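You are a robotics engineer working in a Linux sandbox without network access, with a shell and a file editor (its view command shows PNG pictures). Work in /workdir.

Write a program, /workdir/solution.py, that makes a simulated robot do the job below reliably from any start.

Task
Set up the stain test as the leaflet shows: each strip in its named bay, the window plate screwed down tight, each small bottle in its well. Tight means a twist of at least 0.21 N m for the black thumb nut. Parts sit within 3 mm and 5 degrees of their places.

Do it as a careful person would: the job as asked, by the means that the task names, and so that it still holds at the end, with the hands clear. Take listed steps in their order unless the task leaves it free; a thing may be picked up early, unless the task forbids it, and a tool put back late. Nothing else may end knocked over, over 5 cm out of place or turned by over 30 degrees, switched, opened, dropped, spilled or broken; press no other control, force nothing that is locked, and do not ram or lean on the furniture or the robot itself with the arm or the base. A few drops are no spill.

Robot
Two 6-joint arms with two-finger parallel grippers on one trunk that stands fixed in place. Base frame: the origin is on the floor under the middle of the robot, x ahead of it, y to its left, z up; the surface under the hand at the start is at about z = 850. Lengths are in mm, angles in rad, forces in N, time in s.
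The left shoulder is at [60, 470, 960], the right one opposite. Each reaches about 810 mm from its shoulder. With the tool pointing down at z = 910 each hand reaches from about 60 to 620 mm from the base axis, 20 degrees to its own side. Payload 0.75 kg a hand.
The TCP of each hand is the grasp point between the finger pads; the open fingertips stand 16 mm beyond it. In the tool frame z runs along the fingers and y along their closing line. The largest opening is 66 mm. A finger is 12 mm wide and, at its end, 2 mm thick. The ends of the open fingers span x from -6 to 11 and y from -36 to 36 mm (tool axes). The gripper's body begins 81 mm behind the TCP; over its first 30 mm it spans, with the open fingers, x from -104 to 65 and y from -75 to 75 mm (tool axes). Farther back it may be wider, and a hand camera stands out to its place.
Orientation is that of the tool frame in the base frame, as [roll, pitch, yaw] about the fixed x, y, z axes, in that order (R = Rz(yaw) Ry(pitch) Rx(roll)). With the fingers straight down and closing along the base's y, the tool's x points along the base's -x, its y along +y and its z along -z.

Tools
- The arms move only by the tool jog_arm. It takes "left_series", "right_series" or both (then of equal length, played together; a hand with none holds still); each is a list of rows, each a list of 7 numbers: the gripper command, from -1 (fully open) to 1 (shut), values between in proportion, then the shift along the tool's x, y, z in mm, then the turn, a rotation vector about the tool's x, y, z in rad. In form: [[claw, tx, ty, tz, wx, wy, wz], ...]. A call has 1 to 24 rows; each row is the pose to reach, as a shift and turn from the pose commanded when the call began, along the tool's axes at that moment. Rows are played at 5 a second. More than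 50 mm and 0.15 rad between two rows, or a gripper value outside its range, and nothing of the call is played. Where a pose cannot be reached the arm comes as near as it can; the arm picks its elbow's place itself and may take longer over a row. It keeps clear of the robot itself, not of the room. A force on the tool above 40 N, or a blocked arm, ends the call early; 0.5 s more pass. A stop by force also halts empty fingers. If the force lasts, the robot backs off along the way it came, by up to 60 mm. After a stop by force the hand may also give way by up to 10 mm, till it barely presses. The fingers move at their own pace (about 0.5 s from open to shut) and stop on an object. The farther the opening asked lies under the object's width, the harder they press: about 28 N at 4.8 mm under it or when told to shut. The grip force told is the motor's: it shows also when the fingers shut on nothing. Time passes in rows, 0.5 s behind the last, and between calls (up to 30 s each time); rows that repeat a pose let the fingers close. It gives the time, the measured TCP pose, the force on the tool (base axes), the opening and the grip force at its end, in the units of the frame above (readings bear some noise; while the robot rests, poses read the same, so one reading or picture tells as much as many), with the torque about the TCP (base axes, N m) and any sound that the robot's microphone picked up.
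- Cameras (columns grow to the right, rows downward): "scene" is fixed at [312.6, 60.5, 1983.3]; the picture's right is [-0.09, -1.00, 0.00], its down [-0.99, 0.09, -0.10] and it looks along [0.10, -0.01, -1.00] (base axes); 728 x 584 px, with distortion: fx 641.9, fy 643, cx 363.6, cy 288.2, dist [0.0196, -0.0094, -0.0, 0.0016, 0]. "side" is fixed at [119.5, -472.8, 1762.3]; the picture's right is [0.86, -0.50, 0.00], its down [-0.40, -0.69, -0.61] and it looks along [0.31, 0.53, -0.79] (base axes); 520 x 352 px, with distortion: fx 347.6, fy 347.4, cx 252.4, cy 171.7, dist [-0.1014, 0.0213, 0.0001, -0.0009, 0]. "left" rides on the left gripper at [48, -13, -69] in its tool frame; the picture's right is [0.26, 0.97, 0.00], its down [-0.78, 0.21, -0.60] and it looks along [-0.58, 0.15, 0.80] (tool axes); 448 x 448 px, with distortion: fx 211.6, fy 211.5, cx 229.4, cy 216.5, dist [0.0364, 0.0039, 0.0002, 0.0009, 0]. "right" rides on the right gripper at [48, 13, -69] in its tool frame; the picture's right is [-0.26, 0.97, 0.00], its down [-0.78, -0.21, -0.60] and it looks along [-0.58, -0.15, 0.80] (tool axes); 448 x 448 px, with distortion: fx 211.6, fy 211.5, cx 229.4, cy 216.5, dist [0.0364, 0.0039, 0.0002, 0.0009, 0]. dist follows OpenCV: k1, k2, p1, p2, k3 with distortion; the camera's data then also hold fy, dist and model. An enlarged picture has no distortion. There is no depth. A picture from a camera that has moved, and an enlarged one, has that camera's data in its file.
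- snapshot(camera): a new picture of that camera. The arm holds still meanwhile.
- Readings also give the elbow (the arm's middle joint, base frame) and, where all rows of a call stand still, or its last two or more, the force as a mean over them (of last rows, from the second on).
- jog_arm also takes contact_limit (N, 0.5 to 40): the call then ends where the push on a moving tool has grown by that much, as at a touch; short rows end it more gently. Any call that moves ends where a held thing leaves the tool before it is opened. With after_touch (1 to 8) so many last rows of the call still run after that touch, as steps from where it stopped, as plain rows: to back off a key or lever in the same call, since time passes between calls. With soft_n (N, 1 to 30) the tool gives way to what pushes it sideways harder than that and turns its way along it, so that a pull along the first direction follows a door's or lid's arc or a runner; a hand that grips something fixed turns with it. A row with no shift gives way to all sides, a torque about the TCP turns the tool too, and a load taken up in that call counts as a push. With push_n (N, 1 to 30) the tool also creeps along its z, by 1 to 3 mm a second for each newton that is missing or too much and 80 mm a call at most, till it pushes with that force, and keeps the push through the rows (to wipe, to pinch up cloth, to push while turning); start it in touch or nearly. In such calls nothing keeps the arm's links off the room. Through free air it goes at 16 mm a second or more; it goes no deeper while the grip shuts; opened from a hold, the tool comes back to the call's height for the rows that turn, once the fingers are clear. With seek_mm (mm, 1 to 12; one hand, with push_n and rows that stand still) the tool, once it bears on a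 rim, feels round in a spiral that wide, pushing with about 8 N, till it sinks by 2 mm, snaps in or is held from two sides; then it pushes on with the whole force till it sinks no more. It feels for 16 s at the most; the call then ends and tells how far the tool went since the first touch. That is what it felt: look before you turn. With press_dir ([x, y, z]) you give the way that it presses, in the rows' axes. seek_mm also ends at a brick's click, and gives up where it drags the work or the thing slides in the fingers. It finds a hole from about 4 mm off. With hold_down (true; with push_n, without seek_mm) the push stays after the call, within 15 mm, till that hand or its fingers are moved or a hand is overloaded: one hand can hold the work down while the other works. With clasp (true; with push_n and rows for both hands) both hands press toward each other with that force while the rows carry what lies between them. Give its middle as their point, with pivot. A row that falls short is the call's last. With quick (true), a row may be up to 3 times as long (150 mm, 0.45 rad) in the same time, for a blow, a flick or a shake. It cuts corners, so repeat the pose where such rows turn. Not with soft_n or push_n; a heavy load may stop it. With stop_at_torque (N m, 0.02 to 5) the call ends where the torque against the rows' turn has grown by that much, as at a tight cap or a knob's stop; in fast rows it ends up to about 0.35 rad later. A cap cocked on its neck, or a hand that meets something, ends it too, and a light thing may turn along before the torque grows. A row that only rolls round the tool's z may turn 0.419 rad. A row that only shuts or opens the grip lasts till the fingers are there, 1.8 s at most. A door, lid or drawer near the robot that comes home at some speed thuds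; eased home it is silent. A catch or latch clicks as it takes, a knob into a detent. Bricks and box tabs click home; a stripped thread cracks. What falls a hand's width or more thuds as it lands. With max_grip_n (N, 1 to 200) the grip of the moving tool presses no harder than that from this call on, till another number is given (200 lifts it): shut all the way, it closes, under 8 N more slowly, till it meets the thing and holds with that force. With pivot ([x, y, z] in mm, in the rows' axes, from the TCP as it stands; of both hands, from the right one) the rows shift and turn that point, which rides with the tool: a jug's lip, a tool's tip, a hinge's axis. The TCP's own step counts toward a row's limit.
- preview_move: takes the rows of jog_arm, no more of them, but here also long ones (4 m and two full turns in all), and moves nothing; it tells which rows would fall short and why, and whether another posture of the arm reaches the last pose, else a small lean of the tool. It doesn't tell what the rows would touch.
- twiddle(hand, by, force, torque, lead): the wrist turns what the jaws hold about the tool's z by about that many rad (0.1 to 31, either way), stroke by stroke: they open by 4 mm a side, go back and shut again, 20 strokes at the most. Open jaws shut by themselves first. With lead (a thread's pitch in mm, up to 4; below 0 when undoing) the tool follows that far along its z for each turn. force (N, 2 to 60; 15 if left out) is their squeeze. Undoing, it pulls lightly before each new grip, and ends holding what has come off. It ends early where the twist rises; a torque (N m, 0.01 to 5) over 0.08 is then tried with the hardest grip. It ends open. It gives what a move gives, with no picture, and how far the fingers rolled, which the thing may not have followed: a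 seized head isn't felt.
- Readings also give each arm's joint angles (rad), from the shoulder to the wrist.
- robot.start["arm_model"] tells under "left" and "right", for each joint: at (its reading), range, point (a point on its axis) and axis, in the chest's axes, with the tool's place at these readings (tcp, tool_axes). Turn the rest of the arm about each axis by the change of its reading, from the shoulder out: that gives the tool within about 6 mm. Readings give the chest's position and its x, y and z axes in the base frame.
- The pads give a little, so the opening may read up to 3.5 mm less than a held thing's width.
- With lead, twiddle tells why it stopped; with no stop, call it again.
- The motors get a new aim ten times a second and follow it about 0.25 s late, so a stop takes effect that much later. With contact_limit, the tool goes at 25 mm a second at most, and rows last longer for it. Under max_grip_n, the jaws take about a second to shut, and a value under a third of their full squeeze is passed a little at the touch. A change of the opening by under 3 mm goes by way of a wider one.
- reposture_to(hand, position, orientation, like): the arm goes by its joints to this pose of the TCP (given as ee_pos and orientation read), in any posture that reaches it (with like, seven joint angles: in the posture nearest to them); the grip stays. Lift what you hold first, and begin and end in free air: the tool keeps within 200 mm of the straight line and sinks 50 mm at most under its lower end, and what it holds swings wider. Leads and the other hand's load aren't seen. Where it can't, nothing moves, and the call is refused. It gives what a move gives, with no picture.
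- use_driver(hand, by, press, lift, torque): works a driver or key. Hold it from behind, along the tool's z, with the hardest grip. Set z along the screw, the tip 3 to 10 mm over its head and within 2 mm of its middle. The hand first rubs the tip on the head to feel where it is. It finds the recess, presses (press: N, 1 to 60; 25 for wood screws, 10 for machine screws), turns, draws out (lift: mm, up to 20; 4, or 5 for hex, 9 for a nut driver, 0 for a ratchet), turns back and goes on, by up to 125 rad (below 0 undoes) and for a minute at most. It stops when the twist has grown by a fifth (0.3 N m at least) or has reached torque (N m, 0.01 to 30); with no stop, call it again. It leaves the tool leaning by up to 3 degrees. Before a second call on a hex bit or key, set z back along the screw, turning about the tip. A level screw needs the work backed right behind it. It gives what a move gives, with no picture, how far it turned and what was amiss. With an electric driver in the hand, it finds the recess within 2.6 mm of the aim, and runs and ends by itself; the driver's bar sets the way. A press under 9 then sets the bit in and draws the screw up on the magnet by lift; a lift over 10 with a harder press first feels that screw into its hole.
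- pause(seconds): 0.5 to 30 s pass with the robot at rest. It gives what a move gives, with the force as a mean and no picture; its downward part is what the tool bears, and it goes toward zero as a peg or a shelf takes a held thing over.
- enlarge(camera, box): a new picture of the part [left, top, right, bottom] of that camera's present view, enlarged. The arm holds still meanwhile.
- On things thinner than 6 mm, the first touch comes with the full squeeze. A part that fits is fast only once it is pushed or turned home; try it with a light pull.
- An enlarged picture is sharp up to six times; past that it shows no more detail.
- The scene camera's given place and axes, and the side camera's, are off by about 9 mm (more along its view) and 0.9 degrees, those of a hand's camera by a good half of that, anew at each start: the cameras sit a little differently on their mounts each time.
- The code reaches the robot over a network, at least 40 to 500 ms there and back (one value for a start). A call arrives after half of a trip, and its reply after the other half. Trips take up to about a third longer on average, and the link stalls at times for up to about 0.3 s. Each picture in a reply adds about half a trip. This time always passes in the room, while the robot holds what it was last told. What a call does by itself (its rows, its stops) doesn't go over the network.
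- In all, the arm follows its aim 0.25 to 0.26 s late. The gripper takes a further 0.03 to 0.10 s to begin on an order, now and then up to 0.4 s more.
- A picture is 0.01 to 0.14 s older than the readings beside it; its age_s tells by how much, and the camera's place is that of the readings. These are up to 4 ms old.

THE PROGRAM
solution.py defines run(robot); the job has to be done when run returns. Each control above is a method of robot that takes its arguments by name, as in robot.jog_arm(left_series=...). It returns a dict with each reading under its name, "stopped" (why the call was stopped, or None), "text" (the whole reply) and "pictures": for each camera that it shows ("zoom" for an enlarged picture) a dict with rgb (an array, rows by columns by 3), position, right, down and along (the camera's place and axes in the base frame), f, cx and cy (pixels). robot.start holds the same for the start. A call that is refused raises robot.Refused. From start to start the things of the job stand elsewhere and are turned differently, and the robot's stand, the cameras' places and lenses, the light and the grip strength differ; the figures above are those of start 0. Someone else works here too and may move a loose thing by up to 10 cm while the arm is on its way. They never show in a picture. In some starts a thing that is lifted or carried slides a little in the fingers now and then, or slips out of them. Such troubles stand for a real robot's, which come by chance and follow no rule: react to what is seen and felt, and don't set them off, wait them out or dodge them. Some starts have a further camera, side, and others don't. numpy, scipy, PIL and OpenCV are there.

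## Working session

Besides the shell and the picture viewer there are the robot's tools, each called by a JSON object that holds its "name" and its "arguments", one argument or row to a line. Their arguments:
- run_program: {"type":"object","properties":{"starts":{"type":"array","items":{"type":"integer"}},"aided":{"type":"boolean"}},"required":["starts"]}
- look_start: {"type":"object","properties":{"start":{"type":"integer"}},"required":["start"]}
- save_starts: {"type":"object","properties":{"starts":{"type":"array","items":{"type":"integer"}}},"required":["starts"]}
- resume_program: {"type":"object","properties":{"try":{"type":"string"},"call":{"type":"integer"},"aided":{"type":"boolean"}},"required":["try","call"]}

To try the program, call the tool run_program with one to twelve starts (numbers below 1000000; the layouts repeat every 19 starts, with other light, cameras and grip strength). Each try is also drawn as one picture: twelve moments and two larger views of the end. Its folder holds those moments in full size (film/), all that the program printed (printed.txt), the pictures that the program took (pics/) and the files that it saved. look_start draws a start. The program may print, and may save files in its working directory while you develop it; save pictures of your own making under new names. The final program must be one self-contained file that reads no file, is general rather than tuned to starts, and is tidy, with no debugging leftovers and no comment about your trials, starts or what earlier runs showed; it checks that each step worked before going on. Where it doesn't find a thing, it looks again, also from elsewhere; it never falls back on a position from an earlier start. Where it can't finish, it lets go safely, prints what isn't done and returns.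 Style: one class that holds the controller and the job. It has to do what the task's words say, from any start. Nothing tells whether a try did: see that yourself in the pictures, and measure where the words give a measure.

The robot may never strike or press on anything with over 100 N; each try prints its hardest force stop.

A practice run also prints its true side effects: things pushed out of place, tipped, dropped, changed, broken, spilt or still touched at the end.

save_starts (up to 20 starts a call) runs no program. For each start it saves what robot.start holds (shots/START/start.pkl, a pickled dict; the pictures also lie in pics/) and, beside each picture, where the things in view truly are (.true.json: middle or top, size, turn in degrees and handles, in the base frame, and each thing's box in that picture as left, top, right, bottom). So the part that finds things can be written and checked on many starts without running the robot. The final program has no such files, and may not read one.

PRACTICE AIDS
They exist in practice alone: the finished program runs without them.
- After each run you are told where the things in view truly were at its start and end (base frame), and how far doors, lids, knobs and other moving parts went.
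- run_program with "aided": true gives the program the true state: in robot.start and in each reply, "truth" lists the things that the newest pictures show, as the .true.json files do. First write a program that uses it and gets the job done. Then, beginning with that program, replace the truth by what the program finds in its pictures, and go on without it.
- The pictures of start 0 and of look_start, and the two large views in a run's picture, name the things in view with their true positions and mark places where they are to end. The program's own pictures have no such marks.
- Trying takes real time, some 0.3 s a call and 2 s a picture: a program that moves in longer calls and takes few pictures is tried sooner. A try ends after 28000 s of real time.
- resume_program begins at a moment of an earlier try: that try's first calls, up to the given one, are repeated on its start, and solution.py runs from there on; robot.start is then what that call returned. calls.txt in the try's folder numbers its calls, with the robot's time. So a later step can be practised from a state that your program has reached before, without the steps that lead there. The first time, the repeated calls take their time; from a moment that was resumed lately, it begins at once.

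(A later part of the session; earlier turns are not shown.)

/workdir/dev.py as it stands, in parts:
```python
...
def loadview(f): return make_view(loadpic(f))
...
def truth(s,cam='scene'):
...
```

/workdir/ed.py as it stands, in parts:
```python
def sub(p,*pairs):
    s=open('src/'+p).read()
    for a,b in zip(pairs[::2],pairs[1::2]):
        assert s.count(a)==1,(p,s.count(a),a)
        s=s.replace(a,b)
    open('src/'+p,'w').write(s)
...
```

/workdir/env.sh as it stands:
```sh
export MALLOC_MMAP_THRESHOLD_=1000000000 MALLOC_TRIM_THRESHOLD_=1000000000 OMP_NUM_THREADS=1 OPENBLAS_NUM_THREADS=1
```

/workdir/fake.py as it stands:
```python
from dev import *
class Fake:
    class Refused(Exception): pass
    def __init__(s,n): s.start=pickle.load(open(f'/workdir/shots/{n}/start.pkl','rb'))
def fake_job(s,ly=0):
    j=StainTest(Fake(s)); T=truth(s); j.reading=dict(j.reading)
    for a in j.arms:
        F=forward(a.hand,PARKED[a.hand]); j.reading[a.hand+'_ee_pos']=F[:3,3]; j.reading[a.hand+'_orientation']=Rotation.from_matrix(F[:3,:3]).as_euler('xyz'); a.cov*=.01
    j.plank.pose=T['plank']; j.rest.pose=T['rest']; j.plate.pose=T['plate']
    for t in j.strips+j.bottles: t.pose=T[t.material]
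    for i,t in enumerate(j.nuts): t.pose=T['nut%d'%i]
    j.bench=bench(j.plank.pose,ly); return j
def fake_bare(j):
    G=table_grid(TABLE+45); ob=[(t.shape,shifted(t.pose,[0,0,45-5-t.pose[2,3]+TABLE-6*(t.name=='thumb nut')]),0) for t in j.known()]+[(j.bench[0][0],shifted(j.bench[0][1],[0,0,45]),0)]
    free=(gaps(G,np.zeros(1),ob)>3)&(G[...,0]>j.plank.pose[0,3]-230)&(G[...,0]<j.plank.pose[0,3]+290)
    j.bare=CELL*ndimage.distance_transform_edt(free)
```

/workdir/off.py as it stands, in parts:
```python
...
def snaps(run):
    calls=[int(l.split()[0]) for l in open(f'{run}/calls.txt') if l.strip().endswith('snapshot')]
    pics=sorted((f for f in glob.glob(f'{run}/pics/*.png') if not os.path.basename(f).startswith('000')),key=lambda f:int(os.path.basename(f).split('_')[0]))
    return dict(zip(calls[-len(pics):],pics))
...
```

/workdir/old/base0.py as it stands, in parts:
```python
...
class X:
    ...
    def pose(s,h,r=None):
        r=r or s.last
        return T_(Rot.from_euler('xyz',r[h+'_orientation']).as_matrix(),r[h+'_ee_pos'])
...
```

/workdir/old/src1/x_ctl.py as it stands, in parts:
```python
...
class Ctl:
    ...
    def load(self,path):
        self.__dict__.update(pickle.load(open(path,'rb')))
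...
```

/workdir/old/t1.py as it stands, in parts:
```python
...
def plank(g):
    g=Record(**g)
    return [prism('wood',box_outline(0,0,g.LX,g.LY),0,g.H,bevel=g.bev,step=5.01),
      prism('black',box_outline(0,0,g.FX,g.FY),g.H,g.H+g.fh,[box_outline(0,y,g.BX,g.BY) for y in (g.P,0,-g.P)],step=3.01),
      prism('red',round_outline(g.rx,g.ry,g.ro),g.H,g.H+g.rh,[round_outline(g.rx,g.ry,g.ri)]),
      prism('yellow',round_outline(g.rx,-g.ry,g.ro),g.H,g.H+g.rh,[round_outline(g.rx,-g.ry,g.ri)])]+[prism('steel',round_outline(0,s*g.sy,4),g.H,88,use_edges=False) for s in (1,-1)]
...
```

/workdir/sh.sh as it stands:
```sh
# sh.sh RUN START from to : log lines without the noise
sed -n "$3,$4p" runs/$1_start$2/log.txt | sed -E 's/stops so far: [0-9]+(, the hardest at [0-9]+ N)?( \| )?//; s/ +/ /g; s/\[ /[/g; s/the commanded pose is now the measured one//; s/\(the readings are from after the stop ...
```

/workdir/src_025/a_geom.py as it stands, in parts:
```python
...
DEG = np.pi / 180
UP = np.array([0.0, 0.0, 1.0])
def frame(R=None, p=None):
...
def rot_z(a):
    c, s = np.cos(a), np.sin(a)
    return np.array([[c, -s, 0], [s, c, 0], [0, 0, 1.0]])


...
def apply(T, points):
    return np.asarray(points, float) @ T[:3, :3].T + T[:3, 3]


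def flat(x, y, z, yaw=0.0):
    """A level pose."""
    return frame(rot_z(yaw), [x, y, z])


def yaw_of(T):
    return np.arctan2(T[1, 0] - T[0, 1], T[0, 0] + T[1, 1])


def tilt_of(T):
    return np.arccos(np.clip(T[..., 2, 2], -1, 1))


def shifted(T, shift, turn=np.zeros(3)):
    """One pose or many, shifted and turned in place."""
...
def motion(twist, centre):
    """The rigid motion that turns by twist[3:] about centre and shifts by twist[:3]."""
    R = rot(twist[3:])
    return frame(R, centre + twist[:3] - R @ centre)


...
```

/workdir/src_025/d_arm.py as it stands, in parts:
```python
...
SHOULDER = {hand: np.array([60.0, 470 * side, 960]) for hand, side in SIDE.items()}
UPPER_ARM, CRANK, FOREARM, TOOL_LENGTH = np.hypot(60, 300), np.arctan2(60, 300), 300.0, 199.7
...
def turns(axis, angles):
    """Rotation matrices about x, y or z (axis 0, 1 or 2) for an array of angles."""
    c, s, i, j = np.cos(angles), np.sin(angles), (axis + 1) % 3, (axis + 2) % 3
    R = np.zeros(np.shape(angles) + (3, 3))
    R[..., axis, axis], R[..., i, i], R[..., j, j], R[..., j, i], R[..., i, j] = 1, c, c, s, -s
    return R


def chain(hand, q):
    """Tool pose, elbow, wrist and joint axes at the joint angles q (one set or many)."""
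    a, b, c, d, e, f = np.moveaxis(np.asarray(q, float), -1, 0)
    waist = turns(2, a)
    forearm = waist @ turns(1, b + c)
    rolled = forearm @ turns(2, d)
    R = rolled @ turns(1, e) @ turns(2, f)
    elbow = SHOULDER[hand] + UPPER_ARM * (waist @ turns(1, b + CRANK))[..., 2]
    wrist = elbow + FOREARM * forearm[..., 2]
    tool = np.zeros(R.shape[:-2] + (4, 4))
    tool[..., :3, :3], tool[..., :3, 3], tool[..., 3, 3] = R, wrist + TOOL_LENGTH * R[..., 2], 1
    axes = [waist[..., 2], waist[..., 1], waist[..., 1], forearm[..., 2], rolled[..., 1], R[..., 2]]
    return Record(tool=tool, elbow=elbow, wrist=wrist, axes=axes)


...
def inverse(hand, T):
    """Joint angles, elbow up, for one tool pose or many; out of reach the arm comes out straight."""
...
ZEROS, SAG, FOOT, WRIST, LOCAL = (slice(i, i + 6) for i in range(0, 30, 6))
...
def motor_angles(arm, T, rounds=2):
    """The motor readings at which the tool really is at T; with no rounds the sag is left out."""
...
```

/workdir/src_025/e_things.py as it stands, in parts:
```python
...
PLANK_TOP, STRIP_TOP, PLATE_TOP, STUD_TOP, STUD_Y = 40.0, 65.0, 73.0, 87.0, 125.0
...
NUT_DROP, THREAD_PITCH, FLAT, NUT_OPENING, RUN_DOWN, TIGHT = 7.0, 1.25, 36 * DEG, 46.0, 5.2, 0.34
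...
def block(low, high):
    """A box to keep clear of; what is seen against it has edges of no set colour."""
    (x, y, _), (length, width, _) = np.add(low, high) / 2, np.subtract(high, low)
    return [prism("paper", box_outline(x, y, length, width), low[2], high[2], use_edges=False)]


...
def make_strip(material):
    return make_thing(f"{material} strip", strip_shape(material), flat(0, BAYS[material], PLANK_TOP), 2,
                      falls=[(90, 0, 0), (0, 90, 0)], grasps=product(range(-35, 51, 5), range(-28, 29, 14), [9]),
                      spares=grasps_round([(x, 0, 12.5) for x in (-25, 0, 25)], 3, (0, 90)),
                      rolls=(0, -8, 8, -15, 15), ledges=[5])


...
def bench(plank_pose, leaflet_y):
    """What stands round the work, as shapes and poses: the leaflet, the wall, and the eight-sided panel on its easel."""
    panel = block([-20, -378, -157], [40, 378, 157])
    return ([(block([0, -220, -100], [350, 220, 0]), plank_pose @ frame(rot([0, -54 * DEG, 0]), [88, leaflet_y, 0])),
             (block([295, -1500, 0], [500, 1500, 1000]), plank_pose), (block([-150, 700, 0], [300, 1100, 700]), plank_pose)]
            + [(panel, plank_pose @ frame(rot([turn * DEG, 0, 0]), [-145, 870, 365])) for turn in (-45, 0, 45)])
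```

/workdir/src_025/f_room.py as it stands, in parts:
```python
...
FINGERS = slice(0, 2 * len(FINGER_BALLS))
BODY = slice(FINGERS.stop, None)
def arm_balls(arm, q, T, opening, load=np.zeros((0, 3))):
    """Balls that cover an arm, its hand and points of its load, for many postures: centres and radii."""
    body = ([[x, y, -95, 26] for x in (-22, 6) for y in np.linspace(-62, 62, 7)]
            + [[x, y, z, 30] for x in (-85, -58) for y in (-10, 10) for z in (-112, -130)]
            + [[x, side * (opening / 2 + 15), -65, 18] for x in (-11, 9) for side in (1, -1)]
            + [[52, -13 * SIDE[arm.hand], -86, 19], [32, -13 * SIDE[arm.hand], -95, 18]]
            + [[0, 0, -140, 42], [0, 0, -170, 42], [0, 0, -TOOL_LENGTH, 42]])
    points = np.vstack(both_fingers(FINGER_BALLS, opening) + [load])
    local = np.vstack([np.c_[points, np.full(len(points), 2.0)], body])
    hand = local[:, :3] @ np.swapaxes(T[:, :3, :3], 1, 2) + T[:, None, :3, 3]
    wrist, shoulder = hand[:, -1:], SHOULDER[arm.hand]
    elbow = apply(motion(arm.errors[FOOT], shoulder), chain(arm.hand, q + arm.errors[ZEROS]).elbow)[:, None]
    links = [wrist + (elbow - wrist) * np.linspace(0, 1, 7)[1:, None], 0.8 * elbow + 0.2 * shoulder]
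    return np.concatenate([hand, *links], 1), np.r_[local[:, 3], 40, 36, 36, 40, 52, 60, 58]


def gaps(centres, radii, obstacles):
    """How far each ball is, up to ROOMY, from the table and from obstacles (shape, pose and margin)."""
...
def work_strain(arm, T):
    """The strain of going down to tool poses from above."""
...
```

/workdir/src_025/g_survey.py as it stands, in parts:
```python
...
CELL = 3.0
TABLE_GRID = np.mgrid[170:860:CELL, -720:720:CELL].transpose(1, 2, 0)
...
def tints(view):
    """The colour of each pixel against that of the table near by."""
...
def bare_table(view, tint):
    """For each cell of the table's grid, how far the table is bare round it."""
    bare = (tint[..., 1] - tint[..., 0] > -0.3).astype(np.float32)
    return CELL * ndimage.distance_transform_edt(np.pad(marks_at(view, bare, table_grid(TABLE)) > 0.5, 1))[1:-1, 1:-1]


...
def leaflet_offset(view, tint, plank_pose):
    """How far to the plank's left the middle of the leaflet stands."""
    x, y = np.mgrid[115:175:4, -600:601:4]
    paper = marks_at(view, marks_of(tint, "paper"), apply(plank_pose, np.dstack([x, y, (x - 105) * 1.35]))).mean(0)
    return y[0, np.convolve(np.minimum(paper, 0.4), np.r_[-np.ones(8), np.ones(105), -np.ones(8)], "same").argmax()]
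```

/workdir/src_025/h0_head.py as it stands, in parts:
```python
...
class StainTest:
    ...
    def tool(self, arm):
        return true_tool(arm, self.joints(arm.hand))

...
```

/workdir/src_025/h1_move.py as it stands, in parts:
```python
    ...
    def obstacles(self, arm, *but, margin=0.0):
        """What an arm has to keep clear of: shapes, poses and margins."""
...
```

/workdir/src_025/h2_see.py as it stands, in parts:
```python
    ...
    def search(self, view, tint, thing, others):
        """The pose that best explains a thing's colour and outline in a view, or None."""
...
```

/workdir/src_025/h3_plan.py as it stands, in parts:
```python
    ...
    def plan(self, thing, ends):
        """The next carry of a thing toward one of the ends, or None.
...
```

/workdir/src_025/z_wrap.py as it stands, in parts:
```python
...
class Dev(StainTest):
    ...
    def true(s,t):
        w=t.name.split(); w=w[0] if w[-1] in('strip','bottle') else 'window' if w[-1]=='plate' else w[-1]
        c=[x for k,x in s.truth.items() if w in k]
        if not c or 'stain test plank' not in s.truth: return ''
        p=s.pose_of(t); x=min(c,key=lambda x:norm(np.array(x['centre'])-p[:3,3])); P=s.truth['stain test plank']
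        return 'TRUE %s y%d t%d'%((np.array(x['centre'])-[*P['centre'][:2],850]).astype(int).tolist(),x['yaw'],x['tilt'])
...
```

View /workdir/v/a.png

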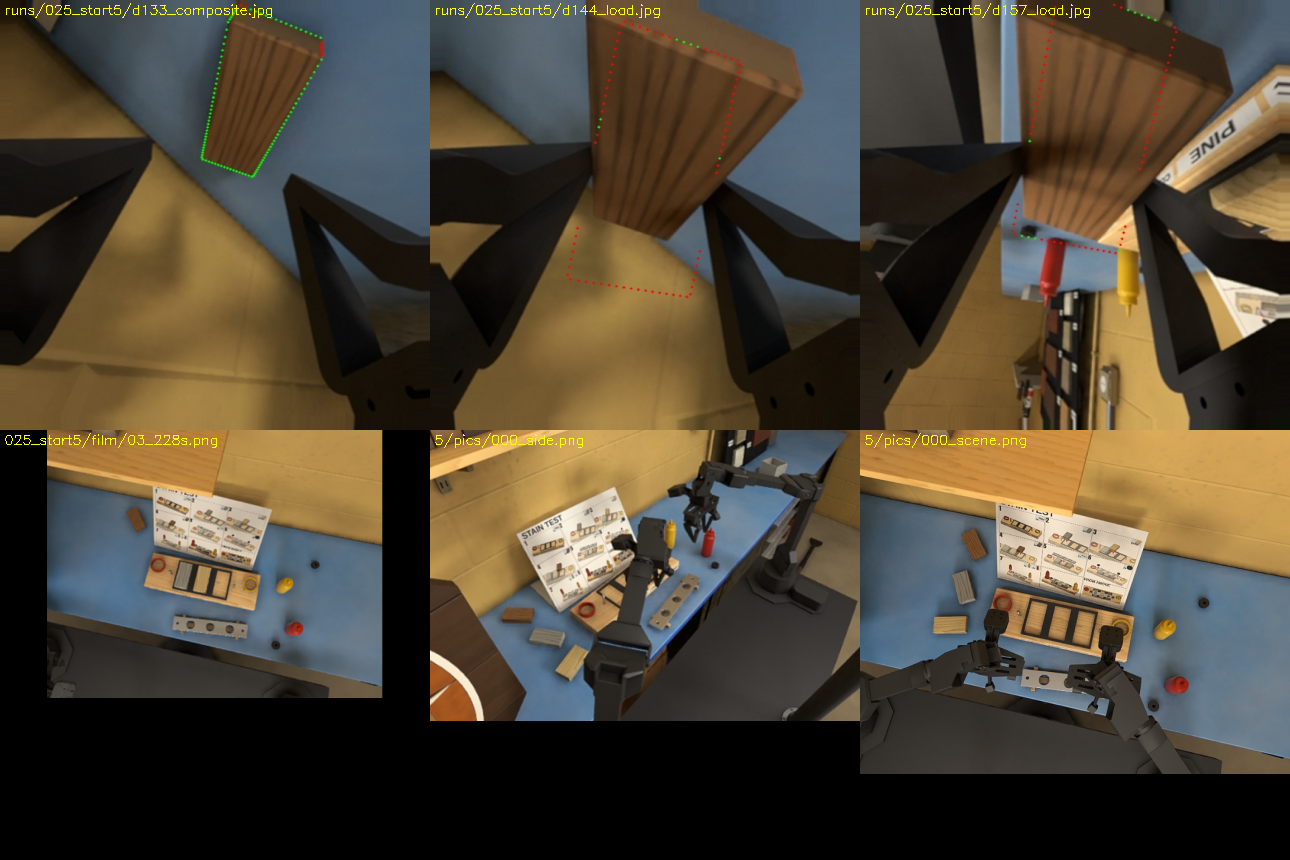

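```bash
cd /workdir; . ./env.sh; cat > t12.py <<'E'
from off import *
import re
rows=[]
for run in sorted(glob.glob('runs/02[35]_start*')):
    s=int(run.split('start')[1]); P=truth(s)['plank']
    log=open(run+'/log.txt').read(); lean={int(m[1]):int(m[2]) for m in re.finditer(r'#(\d+) t\d+ +\|.*leant on something, up to (\d+)',log)}
    st=sorted(glob.glob(run+'/s*.pkl'))[2]; d=pickle.load(open(st,'rb')); arm=d['arms'][0]; Pm=d['plank'].pose
    for n,f in snaps(run).items():
        if not f.endswith('left.png'): continue
        p=json.load(open(f[:-4]+'.json')); T=frame(np.array([p['right'],p['down'],p['along']]).T,p['position'])@inv(arm.given_mount)
        q=inverse('left',T)
        if q[0]<-0.9: continue
        def pts(q,F,P):
            w=rot_z(q[0]); e=SHOULDER['left']+w@np.array([UPPER_ARM*np.sin(q[1]+CRANK),0,UPPER_ARM*np.cos(q[1]+CRANK)]); c=SHOULDER['left']+w@np.array([300*np.sin(q[1]),0,300*np.cos(q[1])])
            return apply(inv(P)@F,np.array([e,c]))
        a=pts(q,np.eye(4),P); b=pts(q+arm.errors[ZEROS],motion(arm.errors[FOOT],SHOULDER['left']),Pm)
        g=lambda x:norm(np.c_[np.maximum(np.abs(x[:,0]+135)-30,0),np.maximum(492-x[:,1],0)],axis=1)
        rows.append((g(a).min(),run[5:],n,q[:2],a[1],g(a),g(b),max(lean.get(n-1,0),0),lean.get(n+1,0)))
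rows.sort(key=lambda r:r[0])
for r in rows[:26]: print(*r[1:])
E
python t12.py
```

```text
023_start5 125 [-0.36  0.84] [-190.16  450.64  309.17] [55.45 48.41] [56.59 49.96] 0 11
023_start5 130 [-0.38  0.94] [-175.55  441.18  288.14] [63.93 51.91] [64.87 53.33] 0 0
023_start5 134 [-0.38  0.93] [-176.19  440.93  288.81] [64.3  52.28] [65.24 53.72] 0 0
025_start5 147 [-0.4   0.89] [-185.23  439.35  298.83] [67.34 56.41] [68.26 57.89] 17 17
025_start5 144 [-0.4   0.89] [-185.12  439.17  298.61] [67.52 56.53] [68.44 58.01] 18 17
025_start5 140 [-0.4   0.89] [-184.8   439.    298.17] [67.66 56.58] [68.57 58.06] 20 19
023_start5 110 [-0.4   0.82] [-196.94  445.05  313.84] [62.68 56.78] [63.89 58.36] 14 14
025_start10 68 [-0.33  0.88] [-231.14  455.    300.99] [57.78 75.78] [66.97 82.55] 0 0
023_start6 30 [-0.4   0.61] [-242.95  463.13  356.7 ] [58.16 83.12] [57.66 82.62] 0 0
025_start10 72 [-0.33  0.85] [-236.73  456.96  307.94] [58.87 79.83] [67.86 86.22] 0 0
025_start10 64 [-0.34  0.87] [-233.41  453.26  302.87] [60.76 78.62] [69.92 85.42] 0 0
023_start6 34 [-0.4   0.55] [-255.38  468.38  365.51] [61.53 93.41] [61.04 92.91] 0 0
025_start5 133 [-0.43  0.83] [-198.11  436.76  311.36] [72.13 64.41] [73.19 65.98] 19 19
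025_start6 39 [-0.44  0.6 ] [-246.94  458.11  357.8 ] [66.3  88.67] [65.78 88.37] 0 0
023_start4 73 [-0.43  0.53] [-261.51  466.53  368.44] [68.27 99.81] [ 83.41 110.64] 0 0
023_start6 26 [-0.43  0.53] [-263.03  467.01  369.37] [ 69.06 101.17] [ 68.6  100.69] 0 0
025_start6 43 [-0.44  0.54] [-260.14  464.14  367.1 ] [69.57 99.13] [69.13 98.86] 0 0
023_start10 33 [-0.39  0.92] [-229.78  440.25  292.89] [72.48 82.92] [81.35 90.5 ] 0 0
023_start4 77 [-0.43  0.49] [-272.36  471.87  375.2 ] [ 72.56 109.23] [ 86.9  119.09] 0 0
023_start10 37 [-0.39  0.91] [-230.    440.    293.03] [72.84 83.24] [81.71 90.82] 0 0
023_start11 30 [-0.26  0.58] [-240.49  436.95  360.41] [73.31 93.44] [80.64 97.18] 0 0
025_start10 44 [-0.39  0.91] [-230.27  439.42  293.07] [73.58 83.82] [82.93 91.56] 0 0
023_start11 34 [-0.26  0.54] [-251.91  439.97  367.82] [ 75.28 101.3 ] [ 81.94 104.28] 0 0
023_start4 69 [-0.43  0.46] [-278.9   474.47  378.79] [ 76.31 115.24] [ 90.16 124.64] 0 0
023_start11 27 [-0.26  0.5 ] [-259.97  442.93  372.71] [ 76.55 106.9 ] [ 82.66 109.35] 0 0
025_start6 35 [-0.46  0.51] [-269.34  464.54  372.  ] [ 76.8  107.89] [ 76.43 107.66] 0 0
```

```bash
cd /workdir; W=150 sh sh.sh 023 5 93 150 | grep -vE 'load|STATE'
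```

```text
#107 t214 PLAN composite strip left n2 c15.8 lean 20 off -0 to [276.6 -47.2 872. ] 1.0s
#109 t223 | the left upper arm leant on something, up to 14 N
#109 t223 swing left 2 miss [9 7 -5 -3 -1 3]
#110 t223 see composi [1.5 1.4 -0.2 0.1 -0.1 0. ] sh0.91 n99 
#111 t225 | the left upper arm leant on something, up to 14 N
#112 t227 | the left upper arm leant on something, up to 15 N
#113 t228 | the left upper arm leant on something, up to 15 N
#113 t228 settle 3 [0.4 5.8 -1.4 -0.6 0.4 0.7] bias [24 -16 -8 2 -1 -1]
#114 t230 | the left upper arm leant on something, up to 21 N | stopped in row 5 (left hand): the arm was blocked (upper arm on something outside); 
Trying again: the left arm was stopped: stopped in row 5 (left hand): the arm was blocked (upper arm on something outside); .
#116 t233 | the left upper arm leant on something, up to 10 N | 
#117 t234 | the left upper arm leant on something, up to 12 N | 
#118 t236 | the left upper arm leant on something, up to 12 N | 
#119 t241 | the left upper arm leant on something, up to 12 N | 
#120 t244 swing left 2 miss [-32 21 3 1 3 -1]
#122 t244 PLAN composite strip left n2 c15.8 lean 20 off -0 to [276.6 -47.2 872. ] 1.3s
#124 t254 swing left 2 miss [-26 -14 11 -2 -1 0]
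#125 t254 see composi [1.5 0.7 0.2 -0. -0. -0.1] sh0.99 n74 
#126 t256 | the left upper arm leant on something, up to 11 N | 
#127 t258 | the left upper arm leant on something, up to 7 N | 
#128 t259 settle 3 [-2.6 -2.7 3.8 0.4 -0.1 -0.3] bias [0 -22 -2 2 -2 1]
#129 t261 settle 1 [-0.1 -0.5 1.1 -0.3 -0.2 0. ] bias [0 -27 4 1 -7 -1]
#130 t261 see composi [-0.3 -0. 0.3 0.1 -0.2 0. ] sh0.94 n88 
#131 t263 grip 0 50.8 21.9
#134 t267 PLAN composite strip left n2 c10.0 lean 20 off 1 to [276.6 -47.2 872. ] 1.3s
#136 t279 swing left 4 miss [-2 -3 -9 0 0 -6]
#138 t282 settle 2 [0.4 -0.3 4.3 -0.2 -0.2 -0.2] bias [1 -33 -5 -4 -8 2]
#139 t282 see window [1. 0. -1.4 0.2 -0.1 0.1] sh0.96 n64 
#141 t285 settle 2 [-0.3 0. -1.2 0.1 0.1 -0. ] bias [0 -29 -3 -7 -12 6]
#143 t290 grip 66.0 65.6 0.1
#147 t299 swing left 1 miss [-3 31 0 9 7 -7]
```

```bash
cd /workdir; . ./env.sh; python - <<'E'
from ed import *
sub('d_arm.py','"""Tool pose, elbow, wrist and joint axes','"""Tool pose, crook of the upper arm, elbow, wrist and joint axes',
'''    elbow = SHOULDER[hand] + UPPER_ARM''','''    crook = SHOULDER[hand] + UPPER_ARM * np.cos(CRANK) * (waist @ turns(1, b))[..., 2]
    elbow = SHOULDER[hand] + UPPER_ARM''','Record(tool=tool, elbow=elbow','Record(tool=tool, crook=crook, elbow=elbow')
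sub('f_room.py','''    wrist, shoulder = hand[:, -1:], SHOULDER[arm.hand]
    elbow = apply(motion(arm.errors[FOOT], shoulder), chain(arm.hand, q + arm.errors[ZEROS]).elbow)[:, None]
    links = [wrist + (elbow - wrist) * np.linspace(0, 1, 7)[1:, None], 0.8 * elbow + 0.2 * shoulder]
    return np.concatenate([hand, *links], 1), np.r_[local[:, 3], 40, 36, 36, 40, 52, 60, 58]''',
'''    wrist, c, foot = hand[:, -1:], chain(arm.hand, q + arm.errors[ZEROS]), motion(arm.errors[FOOT], SHOULDER[arm.hand])
    forearm = wrist + (apply(foot, c.elbow)[:, None] - wrist) * np.linspace(0, 1, 7)[1:, None]
    centres = np.concatenate([hand, forearm, apply(foot, c.crook)[:, None]], 1)
    return centres, np.r_[local[:, 3], 40, 36, 36, 40, 52, 60, 78]''')
E
cat > t13.py <<'E'
from fake import *
import sys
LY=[52,-16,72,80,-52,24,0,20,50,32,-16,-84,-20,-32,20,-108,12,-60,24]
for s in map(int,sys.argv[1:]):
    j=fake_job(s,LY[s]); out=[]
    for t in j.strips:
        fake_bare(j); p=j.plan(t,[j.plank.pose@t.place])
        if p:
            q=motor_angles(p.arm,p.tool); cen,rad=arm_balls(p.arm,q[None],p.tool[None],60); g=gaps(cen,rad,[(a,b,0) for a,b in j.bench])[0,-2:]
            out.append('%s %s%d c%.0f l%.0f/%.0f %s %s'%(t.name[:3],p.arm.hand[0],p.count,p.total,180-tilt_of(p.tool)/DEG,180-tilt_of(p.grasp)/DEG,q[:2],g.round()))
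        else: out.append(t.name[:3]+' NONE')
        t.pose=j.plank.pose@t.place; t.mounted=True
    print(s,'|'.join(out),flush=True)
E
python t13.py 1 2 4 5 6 9 10 16 17
```

```text
1 pla l1 c8 l40/40 [-0.52  0.55] [40. 40.]|pin l2 c12 l0/0 [-0.44  0.17] [40. 40.]|com l2 c10 l5/5 [-0.72  0.31] [40. 40.]
2 pla l1 c9 l35/35 [-0.46  0.78] [35. 33.]|pin l2 c12 l0/0 [-0.42  0.54] [40. 40.]|com l2 c10 l15/15 [-0.36  0.01] [40. 40.]
4 pla l1 c8 l31/30 [-0.52  0.85] [35.  7.]|pin l2 c9 l5/5 [-0.47  0.48] [21. 37.]|com l2 c9 l0/0 [-0.68  0.11] [40. 40.]
5 pla l1 c5 l30/30 [-0.6   0.46] [40. 40.]|pin l2 c10 l0/0 [-0.55  0.25] [40. 40.]|com NONE
6 pla l1 c7 l30/30 [-0.44  0.59] [ 7. 13.]|pin l2 c10 l10/10 [-0.41  0.12] [40. 40.]|com l2 c10 l10/10 [-0.71  0.17] [40. 40.]
9 pla l2 c21 l30/30 [-0.51  0.81] [40. 40.]|pin l2 c14 l25/25 [-0.61  0.49] [40. 40.]|com l2 c13 l25/25 [-0.92  0.43] [40. 40.]
10 pla l1 c15 l26/25 [-0.42  0.95] [21.  8.]|pin l2 c14 l8/0 [-0.29  0.24] [40. 40.]|com l2 c10 l10/10 [-0.49  0.22] [40. 40.]
16 pla l1 c10 l21/20 [-0.39  0.94] [40. 40.]|pin l1 c12 l40/40 [-0.12  0.31] [40. 40.]|com l2 c11 l5/5 [-0.15  0.46] [40. 40.]
17 pla l1 c5 l30/30 [-0.33  0.84] [40. 35.]|pin l1 c12 l40/40 [-0.22  0.46] [40. 40.]|com l2 c11 l0/0 [-0.37  0.25] [40. 40.]
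```

```bash
cd /workdir; . ./env.sh; python - <<'E'
from fake import *
j=fake_job(5,24)
for t in j.strips[:2]: t.pose=j.plank.pose@t.place; t.mounted=True
t=j.strips[2]; arm=j.arms[0]
for roll in (0,-8,8,-15,15):
  start=t.pose @ motion(np.r_[0, 0, 15 * abs(roll*DEG), roll*DEG, 0, 0], 12 * UP)
  T=(start@t.variants[:,None]@t.grasps).reshape(-1,4,4); c=work_strain(arm,T); p=np.flatnonzero(np.isfinite(c)); rows=[]
  for i in p:
    P=np.array([shifted(T[i],l*UP) for l in (0,17,35)]); q=motor_angles(arm,P,0); cen,rad=arm_balls(arm,q,P,66); g=gaps(cen,rad,j.obstacles(arm,t)+[(t.shape,t.pose,0)]).min(0)
    rows.append((g[-1],roll,round(c[i],1),round(180-tilt_of(t.grasps[i%len(t.grasps)])/DEG),i//len(t.grasps),q[0,:3],g[FINGERS].min().round(1),g[BODY][:-1].min().round(1),g[BODY][:-1].argmin()))
  rows.sort(key=lambda r:-r[0])
  for r in rows[:4]: print('%.1f'%r[0],*r[1:])
E
```

```text
20.8 0 4.4 50 0 [-0.59  0.9   1.  ] 2.7 -36.8 7
15.9 0 3.8 45 0 [-0.56  0.89  0.95] 3.8 -36.4 7
15.7 0 4.6 50 0 [-0.56  0.91  0.96] 6.0 -37.2 7
11.0 0 4.1 45 0 [-0.54  0.92  0.91] 6.0 -33.3 7
18.1 -8 4.3 50 0 [-0.58  0.82  1.14] 4.3 -25.4 7
13.0 -8 3.5 45 0 [-0.55  0.81  1.12] 4.3 -24.6 7
12.7 -8 4.3 50 0 [-0.55  0.84  1.11] 4.3 -29.1 7
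7.7 -8 2.8 40 0 [-0.53  0.8   1.09] 4.3 -24.6 7
26.3 8 5.8 50 0 [-0.6   0.99  0.81] 0.6 -45.8 7
22.8 8 6.1 45 0 [-0.58  1.    0.74] 1.3 -46.1 7
22.1 8 6.4 50 0 [-0.57  1.01  0.77] 4.3 -44.3 7
19.9 8 7.0 40 0 [-0.55  1.03  0.64] 2.2 -46.6 7
16.6 -15 4.5 50 0 [-0.57  0.76  1.26] 2.0 -15.7 7
12.2 -15 3.7 45 0 [-0.54  0.75  1.25] 2.0 -14.6 7
11.0 -15 4.5 50 0 [-0.54  0.78  1.23] 2.0 -21.2 7
7.5 -15 3.0 40 0 [-0.51  0.73  1.22] 2.0 -12.7 7
```

```bash
cd /workdir; . ./env.sh; python - <<'E'
from fake import *
for s in range(19):
    T=truth(s); L=None
    for c in ('scene','side','left','right'):
        for t in json.load(open(f'shots/{s}/pics/000_{c}.true.json'))['things']:
            if 'leaflet' in t['name']: L=t
    v=loadview(f'shots/{s}/pics/000_scene.png'); ti=tints(v); j=StainTest(Fake(s)); j.bare=bare_table(v,ti); seen=j.search(v,ti,j.plank,[])
    if seen is None: print(s,'no plank'); continue
    v.pose=T['plank']@inv(seen)@v.pose
    print(s,leaflet_offset(v,ti,T['plank']), L and (np.array(L['centre'])-T['plank'][:3,3],L['yaw'],L['size']))
E
```

```text
0 52 None
1 -16 None
2 72 None
3 80 None
4 -52 (array([205., -51., 133.]), -94.0, [420.0, 193.0, 265.0])
5 28 (array([197.,  21., 133.]), -93.0, [420.0, 193.0, 265.0])
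6 no plank
7 20 (array([199.,  17., 133.]), -94.0, [420.0, 193.0, 265.0])
8 28 (array([210.,  26., 133.]), -90.0, [420.0, 193.0, 265.0])
9 32 None
10 -16 (array([199., -10., 133.]), -89.0, [420.0, 193.0, 265.0])
11 -80 (array([209., -83., 133.]), -92.0, [420.0, 193.0, 265.0])
12 no plank
13 -32 (array([196., -25., 133.]), -87.0, [420.0, 193.0, 265.0])
14 20 (array([193.,  27., 133.]), -92.0, [420.0, 193.0, 265.0])
15 -108 (array([ 197., -111.,  133.]), -90.0, [420.0, 193.0, 265.0])
16 12 None
17 -60 None
18 24 (array([207.,  21., 133.]), -93.0, [420.0, 193.0, 265.0])
```

```bash
cd /workdir; . ./env.sh; python - <<'E'
from ed import *
sub('f_room.py','''[[x, y, -95, 26] for x in (-22, 6) for y in np.linspace(-62, 62, 7)]
''','''[[x, y, -95, 26] for x in (-22, 6) for y in np.linspace(-48, 48, 5)]
            + [[x, y, z, 13] for x in (-30, -8, 14) for y in (-67, 67) for z in (-87, -104)]
''')
sub('e_things.py','block([0, -220, -100], [350, 220, 0])','block([0, -214, -100], [350, 214, 0])','rolls=(0, -8, 8, -15, 15)','rolls=(0, -8, 8, -15, 15, -22, 22)')
E
python t13.py 5 4 6 10 9; python - <<'E'
from fake import *
j=fake_job(5,28)
for t in j.strips[:2]: t.pose=j.plank.pose@t.place; t.mounted=True
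t=j.strips[2]; arm=j.arms[0]; rows=[]
for roll in (0,-8,-15,-22):
  start=t.pose @ motion(np.r_[0, 0, 15 * abs(roll*DEG), roll*DEG, 0, 0], 12 * UP)
  T=(start@t.variants[:,None]@t.grasps).reshape(-1,4,4); c=work_strain(arm,T); p=np.flatnonzero(np.isfinite(c))
  for i in p:
    P=np.array([shifted(T[i],l*UP) for l in (0,17,35)]); q=motor_angles(arm,P,0); cen,rad=arm_balls(arm,q,P,66); g=gaps(cen,rad,j.obstacles(arm,t)+[(t.shape,t.pose,0)]).min(0)
    rows.append((g[BODY].min(),roll,round(c[i],1),round(180-tilt_of(t.grasps[i%len(t.grasps)])/DEG),round(apply(t.grasps[i%len(t.grasps)],[4.8,0,9])[0]),q[0,:3],g[FINGERS].min().round(1),g[-1].round(1),g[BODY][:-1].min().round(1),g[BODY][:-1].argmin()))
rows.sort(key=lambda r:-r[0])
for r in rows[:14]: print('%.1f'%r[0],*r[1:])
E
```

```text
5 pla l1 c5 l30/30 [-0.6   0.46] [40. 40.]|pin l2 c10 l0/0 [-0.55  0.25] [40. 40.]|com l2 c23 l42/40 [-0.49  0.75] [21.  2.]
4 pla l1 c8 l31/30 [-0.52  0.85] [35.  7.]|pin l2 c9 l5/5 [-0.47  0.48] [21. 37.]|com l2 c9 l0/0 [-0.68  0.11] [40. 40.]
6 pla l1 c7 l30/30 [-0.44  0.59] [ 7. 13.]|pin l2 c10 l10/10 [-0.41  0.12] [40. 40.]|com l2 c10 l10/10 [-0.71  0.17] [40. 40.]
10 pla l1 c15 l26/25 [-0.42  0.95] [21.  8.]|pin l2 c14 l9/5 [-0.31  0.2 ] [40. 40.]|com l2 c10 l10/10 [-0.49  0.22] [40. 40.]
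9 pla l2 c21 l30/30 [-0.51  0.81] [40. 40.]|pin l2 c14 l25/25 [-0.61  0.49] [40. 40.]|com l2 c13 l25/25 [-0.92  0.43] [40. 40.]
5.1 -22 2.8 35 -28 [-0.47  0.67  1.32] -0.1 5.1 7.4 18
3.1 -22 3.4 40 -14 [-0.48  0.7   1.31] -0.1 3.1 6.6 18
3.0 -22 3.4 40 -28 [-0.5   0.68  1.34] -0.1 9.1 3.0 18
3.0 -22 2.3 30 28 [-0.46  0.67  1.31] -0.1 3.0 4.2 12
1.9 -22 2.8 35 28 [-0.49  0.68  1.34] -0.1 7.3 1.9 12
1.7 -22 4.8 50 0 [-0.5   0.75  1.3 ] -0.1 4.7 1.7 19
1.0 -22 4.1 45 -14 [-0.5   0.71  1.33] -0.1 6.9 1.0 18
0.9 -22 4.1 45 0 [-0.48  0.73  1.29] -0.1 0.9 8.1 19
0.4 -22 2.3 30 -28 [-0.44  0.67  1.3 ] -0.1 0.4 5.7 44
-0.3 -15 4.5 50 14 [-0.49  0.81  1.16] 2.0 -0.3 0.0 19
-0.9 -22 4.1 45 -28 [-0.53  0.7   1.36] -0.1 12.8 -0.9 18
-1.2 -22 2.8 35 -14 [-0.45  0.69  1.29] -0.1 -1.2 7.0 44
-1.2 -22 4.8 50 14 [-0.48  0.77  1.27] -0.1 -1.2 8.3 19
-2.0 -22 1.9 25 28 [-0.43  0.67  1.28] -0.1 -2.0 2.4 44
```

```bash
cd /workdir; . ./env.sh; cat > t14.py <<'E'
from fake import *
import sys
LY=[52,-16,72,80,-52,24,0,20,26,32,-12,-84,-28,-28,24,-108,12,-60,24]
rng=np.random.default_rng(int(sys.argv[1])); bad=n=0
for s in map(int,sys.argv[2:]):
    j=fake_job(s,LY[s]); j.nuts.sort(key=lambda n:-n.pose[1,3])
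    for nn,y in zip(j.nuts,(STUD_Y,-STUD_Y)): nn.place=flat(0,y,STUD_TOP-NUT_DROP)
    for t in j.strips+[j.plate]+j.nuts+j.bottles:
        P=t.pose
        for k in range(0 if t is j.plate else 3):
            t.pose=None; fake_bare(j)
            for _ in range(50):
                a=rng.uniform(0,7); Q=shifted(P,rng.uniform(40,100)*np.array([np.cos(a),np.sin(a),0]),[0,0,rng.normal()*.2])
                pts=apply(Q,t.corners)[:,:2]
                if ndimage.map_coordinates(j.bare,((pts-TABLE_GRID[0,0])/CELL).T,order=0).min()>15: break
            else: continue
            t.pose=Q; fake_bare(j); end=[shifted(j.plank.pose@t.place,t.let_fall*UP)]
            p=j.plan(t,end); n+=1
            if not p:
                keep=[(o,o.pose) for o in j.loose if o is not t and not o.mounted and o is not j.plate]
                for o,_ in keep: o.pose=None
                p=j.plan(t,end)
                for o,q in keep: o.pose=q
                bad+=not p; print(s,t.name,Q[:2,3].round(),round(yaw_of(Q)/DEG)%180,'from',P[:2,3],'plank',j.plank.pose[:2,3],'crowded' if p else 'UNREACHABLE',flush=True)
        t.pose=j.plank.pose@t.place; t.mounted=True
print(bad,n)
E
(python t14.py 1 0 1 2 4 5 6 7 8 9 > /tmp/a.txt 2>&1 &) ; timeout 560 python t14.py 2 10 11 12 13 14 15 16 17 18 > /tmp/b.txt 2>&1; sleep 15; cat /tmp/a.txt /tmp/b.txt
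```

```text
4 plastic strip [544. 232.] 71 from [595. 280.] plank [460. -60.] crowded
0 189
10 plastic strip [642. 392.] 121 from [581. 346.] plank [510. -60.] UNREACHABLE
10 pine strip [434. 481.] 17 from [419. 389.] plank [510. -60.] UNREACHABLE
16 plastic strip [710. 376.] 81 from [645. 322.] plank [510. -10.] UNREACHABLE
3 189
```

```bash
cd /workdir; W=150 sh sh.sh 025 18 138 175; echo; W=150 sh sh.sh 025 0 96 124
```

```text
#230 t321 see plank [-0.3 -0.4 0.4 -0.1 -0.1 -0. ] sh0.83 n48 
#231 t324 settle 1 [1.4 -0.4 7.2 -0.3 -0.4 0.3] bias [-1 -37 -4 -9 -3 0]
#232 t324 see plank [0.1 1. 0.1 0.2 -0. -0.1] sh0.92 n48 
#233 t326 settle 1 [1.9 0.5 -1. 0.2 -0.1 0.1] bias [0 -32 -11 -6 0 -2]
#234 t326 see plank [-0.1 0.4 0.7 -0.1 0.1 0.1] sh0.86 n45 
#234 t326 load [-0. -0.1 0. -0. 0. -0. ] sh0.86 n154 
#236 t328 settle 2 [-0.2 -0.1 1.4 -0.2 -0.3 -0.1] bias [1 -40 -10 -8 -2 -1]
#243 t347 see plank [-0.3 -0.3 -1.4 -0.1 0.3 0. ] sh0.94 n60 
#243 t347 load [-0.1 -0. 0.3 -0.5 0. -0. ] sh0.89 n147 
#243 t347 MISFIT window 0.7 2.9 TRUE [-1, 1, 73] y-90 t0
#245 t350 grip 60.0 59.4 0.1
#249 t354 see plank [0.3 -0.1 0.3 0. 0. 0. ] sh0.87 n155 
#249 t354 MISFIT window 0.9 -0.0 TRUE [-1, 1, 70] y-90 t0
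#249 t354 SEAT window plate True [-1. 0.6 0. 0.1 -0. 0.1] sh0.95 n175 0.87 0.93 0.39 0.57 0.35 0.51 0.52 0.49 0.68 0.55 0.57 0.72 0.95 TRUE [-1, 1, 70
#251 t361 swing left 1 miss [5 32 11 1 -3 10]
#252 t361 STATE survey
#253 t361 STATE survey
#254 t361 STATE survey
#254 t361 PLAN thumb nut None 1.0s
Trying again: no arm can carry the thumb nut.
#256 t366 STATE survey
#257 t366 search thumb n (array([343.9, -178.3, 850. ]), 0, 0) sh0.75
#257 t366 STATE survey
#257 t366 PLAN thumb nut right n2 c9.4 lean 0 off 0 to [296. -69. 850.] 0.5s
#259 t373 swing right 1 miss [-1 10 3 2 -4 -1]
#260 t373 see thumb n [-0.6 -0.4 -0.4 -0. 0. 5.1] sh1.00 n59 
#262 t376 settle 2 [0.7 0.1 -2.1 -0.2 0.2 0.1] bias [0 -23 -7 0 1 -5]
#263 t378 settle 1 [0.4 -0.5 -0.8 -0. 0. 0.1] bias [-1 -22 -6 0 0 -6]
#264 t378 see thumb n [-0.2 -0.1 -0.4 -0. 0. 0.5] sh0.99 n59 
#265 t379 grip 0 31.1 33.4
#268 t382 load [-0. 0. -0.3 -0. 0. 0. ] sh1.00 n40 
#268 t382 PLAN thumb nut right n2 c12.1 lean 0 off 0 to [380. -48. 850.] 2.3s
#270 t389 swing right 1 miss [-1 -3 -5 0 4 5]
#271 t389 load [0.1 -0. -0.1 -0. 0.1 0. ] sh0.98 n39 
#272 t390 settle 1 [0.7 0.2 1.8 0.4 -0.4 -0.2] bias [1 -25 -2 -2 -5 -1]
#273 t390 load [0. 0. 0.1 0. -0.1 0. ] sh0.94 n36 
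#273 t390 see plank [1. -0. -0.1 -0.1 -0.1 -0.1] sh0.88 n56 
#274 t392 settle 1 [-0.3 -0.1 0. 0.1 0. -0.1] bias [1 -26 -1 -1 -7 1]

#133 t199 swing left 1 miss [-2 28 -5 0 4 0]
#134 t199 STATE survey
#134 t199 PLAN composite strip right n1 c5.8 lean 30 off -0 to [523.2 -52. 890. ] 0.4s
#136 t205 swing right 1 miss [0 -12 6 10 -15 -9]
#144 t210 see composi [4.3 0.2 -0.1 0. -0.3 0.1] sh0.97 n47 
#147 t214 settle 3 [0.3 1. 2.9 0.5 -0.3 0. ] bias [1 -25 -5 3 -6 -1]
#148 t215 settle 1 [0.4 -1.1 -1.9 -0.2 -0.1 0.1] bias [1 -25 -2 3 -8 -3]
#156 t220 see composi [-0.1 1. -2.4 0. 0. -0.1] sh0.94 n68 
#157 t221 grip 0 49.2 28.1
#167 t229 load [-0.2 0.8 0.4 0.2 0. 0. ] sh0.90 n64 
#167 t229 PLAN composite strip right n1 c4.0 lean 30 off -0 to [523.2 -52. 890. ] 0.1s
#169 t235 swing right 3 miss [-2 -8 19 -3 -15 0]
#170 t235 load [-0.1 -0.1 -0.1 0. 0.1 -0. ] sh0.84 n56 
#172 t238 settle 2 [0.6 0.2 2.4 0.1 -0.4 0.1] bias [0 -34 2 -3 -3 3]
#173 t238 see plank [2. 0.3 0.2 -0.4 -0.1 -0.4] sh0.94 n54 
#173 t238 load [0. -0. -0. 0. -0.1 0. ] sh0.90 n49 
#177 t242 settle 4 [0.3 -0.4 2.3 0.2 -0. 0. ] bias [-2 -31 -6 -2 -2 0]
#179 t246 | stopped in row 9 (right hand): the force on the tool passed its limit at 40 N ; 
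Trying again: the right arm was stopped: stopped in row 9 (right hand): the force on the tool passed its limit at 40 N ; .
#183 t250 PLAN composite strip right n1 c4.4 lean 30 off -0 to [523.3 -51.9 890. ] 0.0s
#185 t254 swing right 4 miss [3 8 -4 2 -1 -6]
#186 t254 load [-0.4 -0. 0.3 0.2 -3.2 0.3] sh0.85 n53 
#188 t257 settle 2 [-0.3 -0.9 -1.9 -0.2 -0. 0. ] bias [-1 -31 -8 -2 -2 -1]
#189 t257 see plank [0.8 0.9 0.2 -0. 0. 0.2] sh0.91 n70 
#189 t257 load [-0.1 0.1 0. 0.1 -0.3 0.1] sh0.92 n52 
#191 t259 settle 2 [-0.3 0.1 0.2 0.1 0.1 0.3] bias [-1 -37 -7 -1 -4 -2]
#195 t268 see plank [-1.5 -1. -0.1 0. 0.1 -0.2] sh0.93 n15 
#195 t268 load [-0. -0.1 0.1 0. -0.8 -0. ] sh0.89 n61 
#195 t268 MISFIT composi 0.5 -0.3 TRUE [0, -75, 53] y-90 t0
```

```bash
cd /workdir; W=130 sh sh.sh 025 10 150 270 | grep -vE 'settle|swing|STATE'
```

```text
#230 t339 see plank [0.1 0.9 0.6 0.3 0.2 0.1] sh0.84 n58 
#230 t339 load [1. -0.1 0.1 0. -0.7 0.1] sh0.91 n80 
#230 t339 MISFIT composi 1.2 -1.1 TRUE [0, -74, 54] y90 t0
#232 t341 grip 60.0 60.4 0.0
#236 t345 see plank [0.7 -1.1 -0.6 -0.1 0.1 -0.1] sh0.84 n213 
#236 t345 MISFIT composi 0.9 -0.1 TRUE [-1, -75, 53] y90 t0
#236 t345 SEAT composite strip True [-0.8 -0.6 -0.3 0. -0.1 0.3] sh1.00 n57 0.84 1.00 0.95 0.86 0.83 0.66 0.78 1.00 TRUE [-1, -75,
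#240 t351 PLAN window plate right n1 c7.4 lean 30 off -0 to [508.6 -66. 920. ] 0.1s
#250 t363 see window [-0.1 1.3 -1.1 0. 0. 0.1] sh0.92 n187 
#261 t372 see window [-1. 0.4 -0.8 0. 0. 0.2] sh0.91 n152 
#262 t373 grip 0 49.6 32.1
#265 t376 load [0.1 0.1 0.5 0.1 -0. 0. ] sh0.93 n153 
#265 t376 PLAN window plate right n1 c8.0 lean 30 off 1 to [508.6 -66. 920. ] 0.0s
#275 t385 load [-0. 0.1 0. 0.1 -0. -0. ] sh0.88 n148 
#284 t392 see plank [-0.1 -1.1 -0.6 -0.3 -0.1 -0. ] sh0.99 n26 
#293 t399 see plank [0.2 -1.2 0.8 -0.1 -0.2 0.1] sh0.88 n68 
#302 t406 see plank [0.8 -0. -0.3 -0. -0.1 -0. ] sh0.97 n27 
#302 t406 load [-0. 0.1 -0. 0.1 -0. -0. ] sh0.87 n140 
#321 t437 see plank [-0.1 -0.4 0.1 0.1 -0. 0.1] sh0.86 n18 
#321 t437 load [0. 0.1 0.5 -0.6 0. 0. ] sh0.83 n137 
#321 t437 MISFIT window 3.4 22.1 TRUE [3, -1, 92] y-90 t2
#331 t445 see plank [-0.1 0. -0.2 0.1 0.1 -0.1] sh0.99 n15 
#331 t445 load [0. 0. -0. 0.7 0. 0. ] sh0.87 n136 
#350 t477 see plank [0. -0.4 0.3 -0.1 -0. -0.1] sh0.92 n16 
#350 t477 load [-0.1 0.1 0.5 -0.7 0. -0.1] sh0.85 n139 
#350 t477 MISFIT window 4.8 22.4 TRUE [4, -1, 92] y-90 t2
#360 t485 see plank [0. -0. -0. 0. 0. -0.] sh1.00 n35 
#360 t485 load [0. -0.1 0.1 0.4 -0. 0. ] sh0.89 n148 
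#378 t515 see plank [-0.5 0.1 0.3 -0. -0.1 -0.1] sh0.96 n31 
#378 t515 load [-0.1 0.1 0.4 -0.6 0. -0.1] sh0.88 n141 
#378 t515 MISFIT window 5.6 22.3 TRUE [4, -1, 92] y-90 t1
#388 t523 see plank [0.3 0.2 -0.2 0.1 -0.1 0.1] sh0.99 n28 
#388 t523 load [0.1 -0. 0. 0.7 0. 0. ] sh0.86 n128 
#404 t552 see plank [0.2 -0. -0.1 -0. -0. 0. ] sh0.82 n13 FAIL
#404 t552 load [-0.1 0.1 0.5 -0.7 0. -0. ] sh0.86 n137 
#404 t552 MISFIT window 3.6 22.0 TRUE [2, -1, 92] y-90 t1
#414 t559 see plank [-0.1 0. -0.3 0.1 0. -0.1] sh0.99 n25 
Trying again: the window plate does not go into its place.
#418 t564 PLAN window plate right n1 c7.9 lean 30 off 0 to [508.6 -66.3 920. ] 0.0s
#428 t572 load [0. -0. 0. 0.5 0. 0. ] sh0.85 n138 
#437 t579 see plank [-0. -0.2 -0.1 -0.1 -0. 0. ] sh0.99 n20 
#446 t586 see plank [-0.2 0.2 0.2 -0.2 -0. 0.2] sh0.90 n62 
#455 t593 see plank [0.2 0. -0. -0. -0. -0.1] sh1.00 n19 
#455 t593 load [-0. -0. 0. 0.1 0. 0. ] sh0.88 n137 
#471 t621 see plank [0.4 -0.1 -0.5 0. 0.2 0.1] sh0.89 n72 
#471 t621 load [0. 0.1 1.6 0.2 -0. -0. ] sh0.87 n129 
#471 t621 MISFIT window 1.3 7.8 TRUE [-1, -1, 78] y-90 t0
#473 t623 grip 60.0 59.5 0.0
#484 t632 see plank [0.2 0.9 0.8 0.1 -0. -0.1] sh0.95 n226 
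#484 t632 MISFIT window 0.6 8.9 TRUE [-1, -1, 78] y-90 t0
#484 t632 SEAT window plate False [-0.1 0.3 6.9 0.3 -0.7 -0. ] sh0.92 n172 0.95 0.38 0.28 0.57 0.47 0.56 0.50 0.89 0.54 0.79 0.51 
#487 t639 PLAN window plate right n1 c8.2 lean 35 off 0 to [508.7 -66.1 920. ] 0.0s
#497 t650 see window [0.5 0. -1.2 -0.1 -0. -0.3] sh0.93 n171 
#508 t660 see window [-0.1 0.6 -1.2 0.2 0.1 0.3] sh0.86 n132 
#509 t661 grip 0 49.4 32.0
#519 t669 load [0.3 0.1 0.4 -0. 0.1 0.3] sh0.85 n128 
#519 t669 PLAN window plate right n1 c6.3 lean 35 off -1 to [508.7 -66.1 920. ] 0.0s
#529 t676 load [0. 0. 0. -0.1 0. 0.1] sh0.87 n131 
#539 t684 see plank [0. 0. 0. 0. 0. 0.] sh0.00 n0 FAIL
#548 t691 see plank [-0.4 -0. 0.6 -0. -0.1 0.1] sh0.85 n45 
#557 t698 see plank [0. 0. 0. 0. 0. 0.] sh0.00 n0 FAIL
#557 t698 load [-0. -0. -0. -0. 0. 0.] sh0.86 n125 
#576 t728 see plank [-0.3 -0.3 -0.1 -0. 0.1 -0. ] sh0.91 n47 
#576 t728 load [-0.1 -0.2 0.1 -1.5 -0.1 -0.2] sh0.89 n121 
#576 t728 MISFIT window 1.0 7.8 TRUE [1, 0, 74] y-90 t2
#578 t730 grip 60.0 59.6 0.2
#589 t739 see plank [0.1 0.3 0.5 0. -0. 0. ] sh0.94 n214 
#589 t739 MISFIT window 0.6 -0.1 TRUE [1, 0, 70] y-90 t0
#589 t739 SEAT window plate True [0.7 0.4 -1.1 0.2 -0.2 -0.2] sh0.90 n154 0.94 0.88 0.22 0.47 0.25 0.52 0.49 0.35 0.68 0.40 0.66 0
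#594 t745 PLAN thumb nut right n1 c1.1 lean 10 off 0 to [509.1 -191.1 930. ] 0.1s
#597 t752 see thumb n [-0.9 -1. -1.1 0. 0. 1.1] sh1.00 n59 
#602 t757 see thumb n [-0.7 0.2 -0.5 -0.1 0.1 -0.5] sh1.00 n59 
#603 t759 grip 0 31.0 31.5
#606 t761 load [-0. -0. -0.2 -0. 0. -0. ] sh0.90 n36 
#606 t761 PLAN thumb nut right n1 c0.8 lean 10 off 1 to [509.1 -191.1 930. ] 0.0s
#609 t766 load [0.1 0.1 -0.2 -0.1 0.1 -0. ] sh1.00 n36 
#612 t768 see plank [0.1 -0.2 -0.3 -0.1 -0.1 -0. ] sh0.79 n214 
#612 t768 load [0.1 0.1 -0.1 -0.1 0.1 -0. ] sh1.00 n35 
#617 t774 see plank [-0.1 -0.1 0.1 -0. -0.1 -0. ] sh0.79 n189 
#617 t774 load [0.2 0.2 -0.1 -0.1 0.1 -0. ] sh0.94 n32 
#617 t774 MISFIT thumb n 0.3 0.3 TRUE [0, -125, 90] y53 t0
#619 t776 grip 40.43380852144492 41.1 0.1
```

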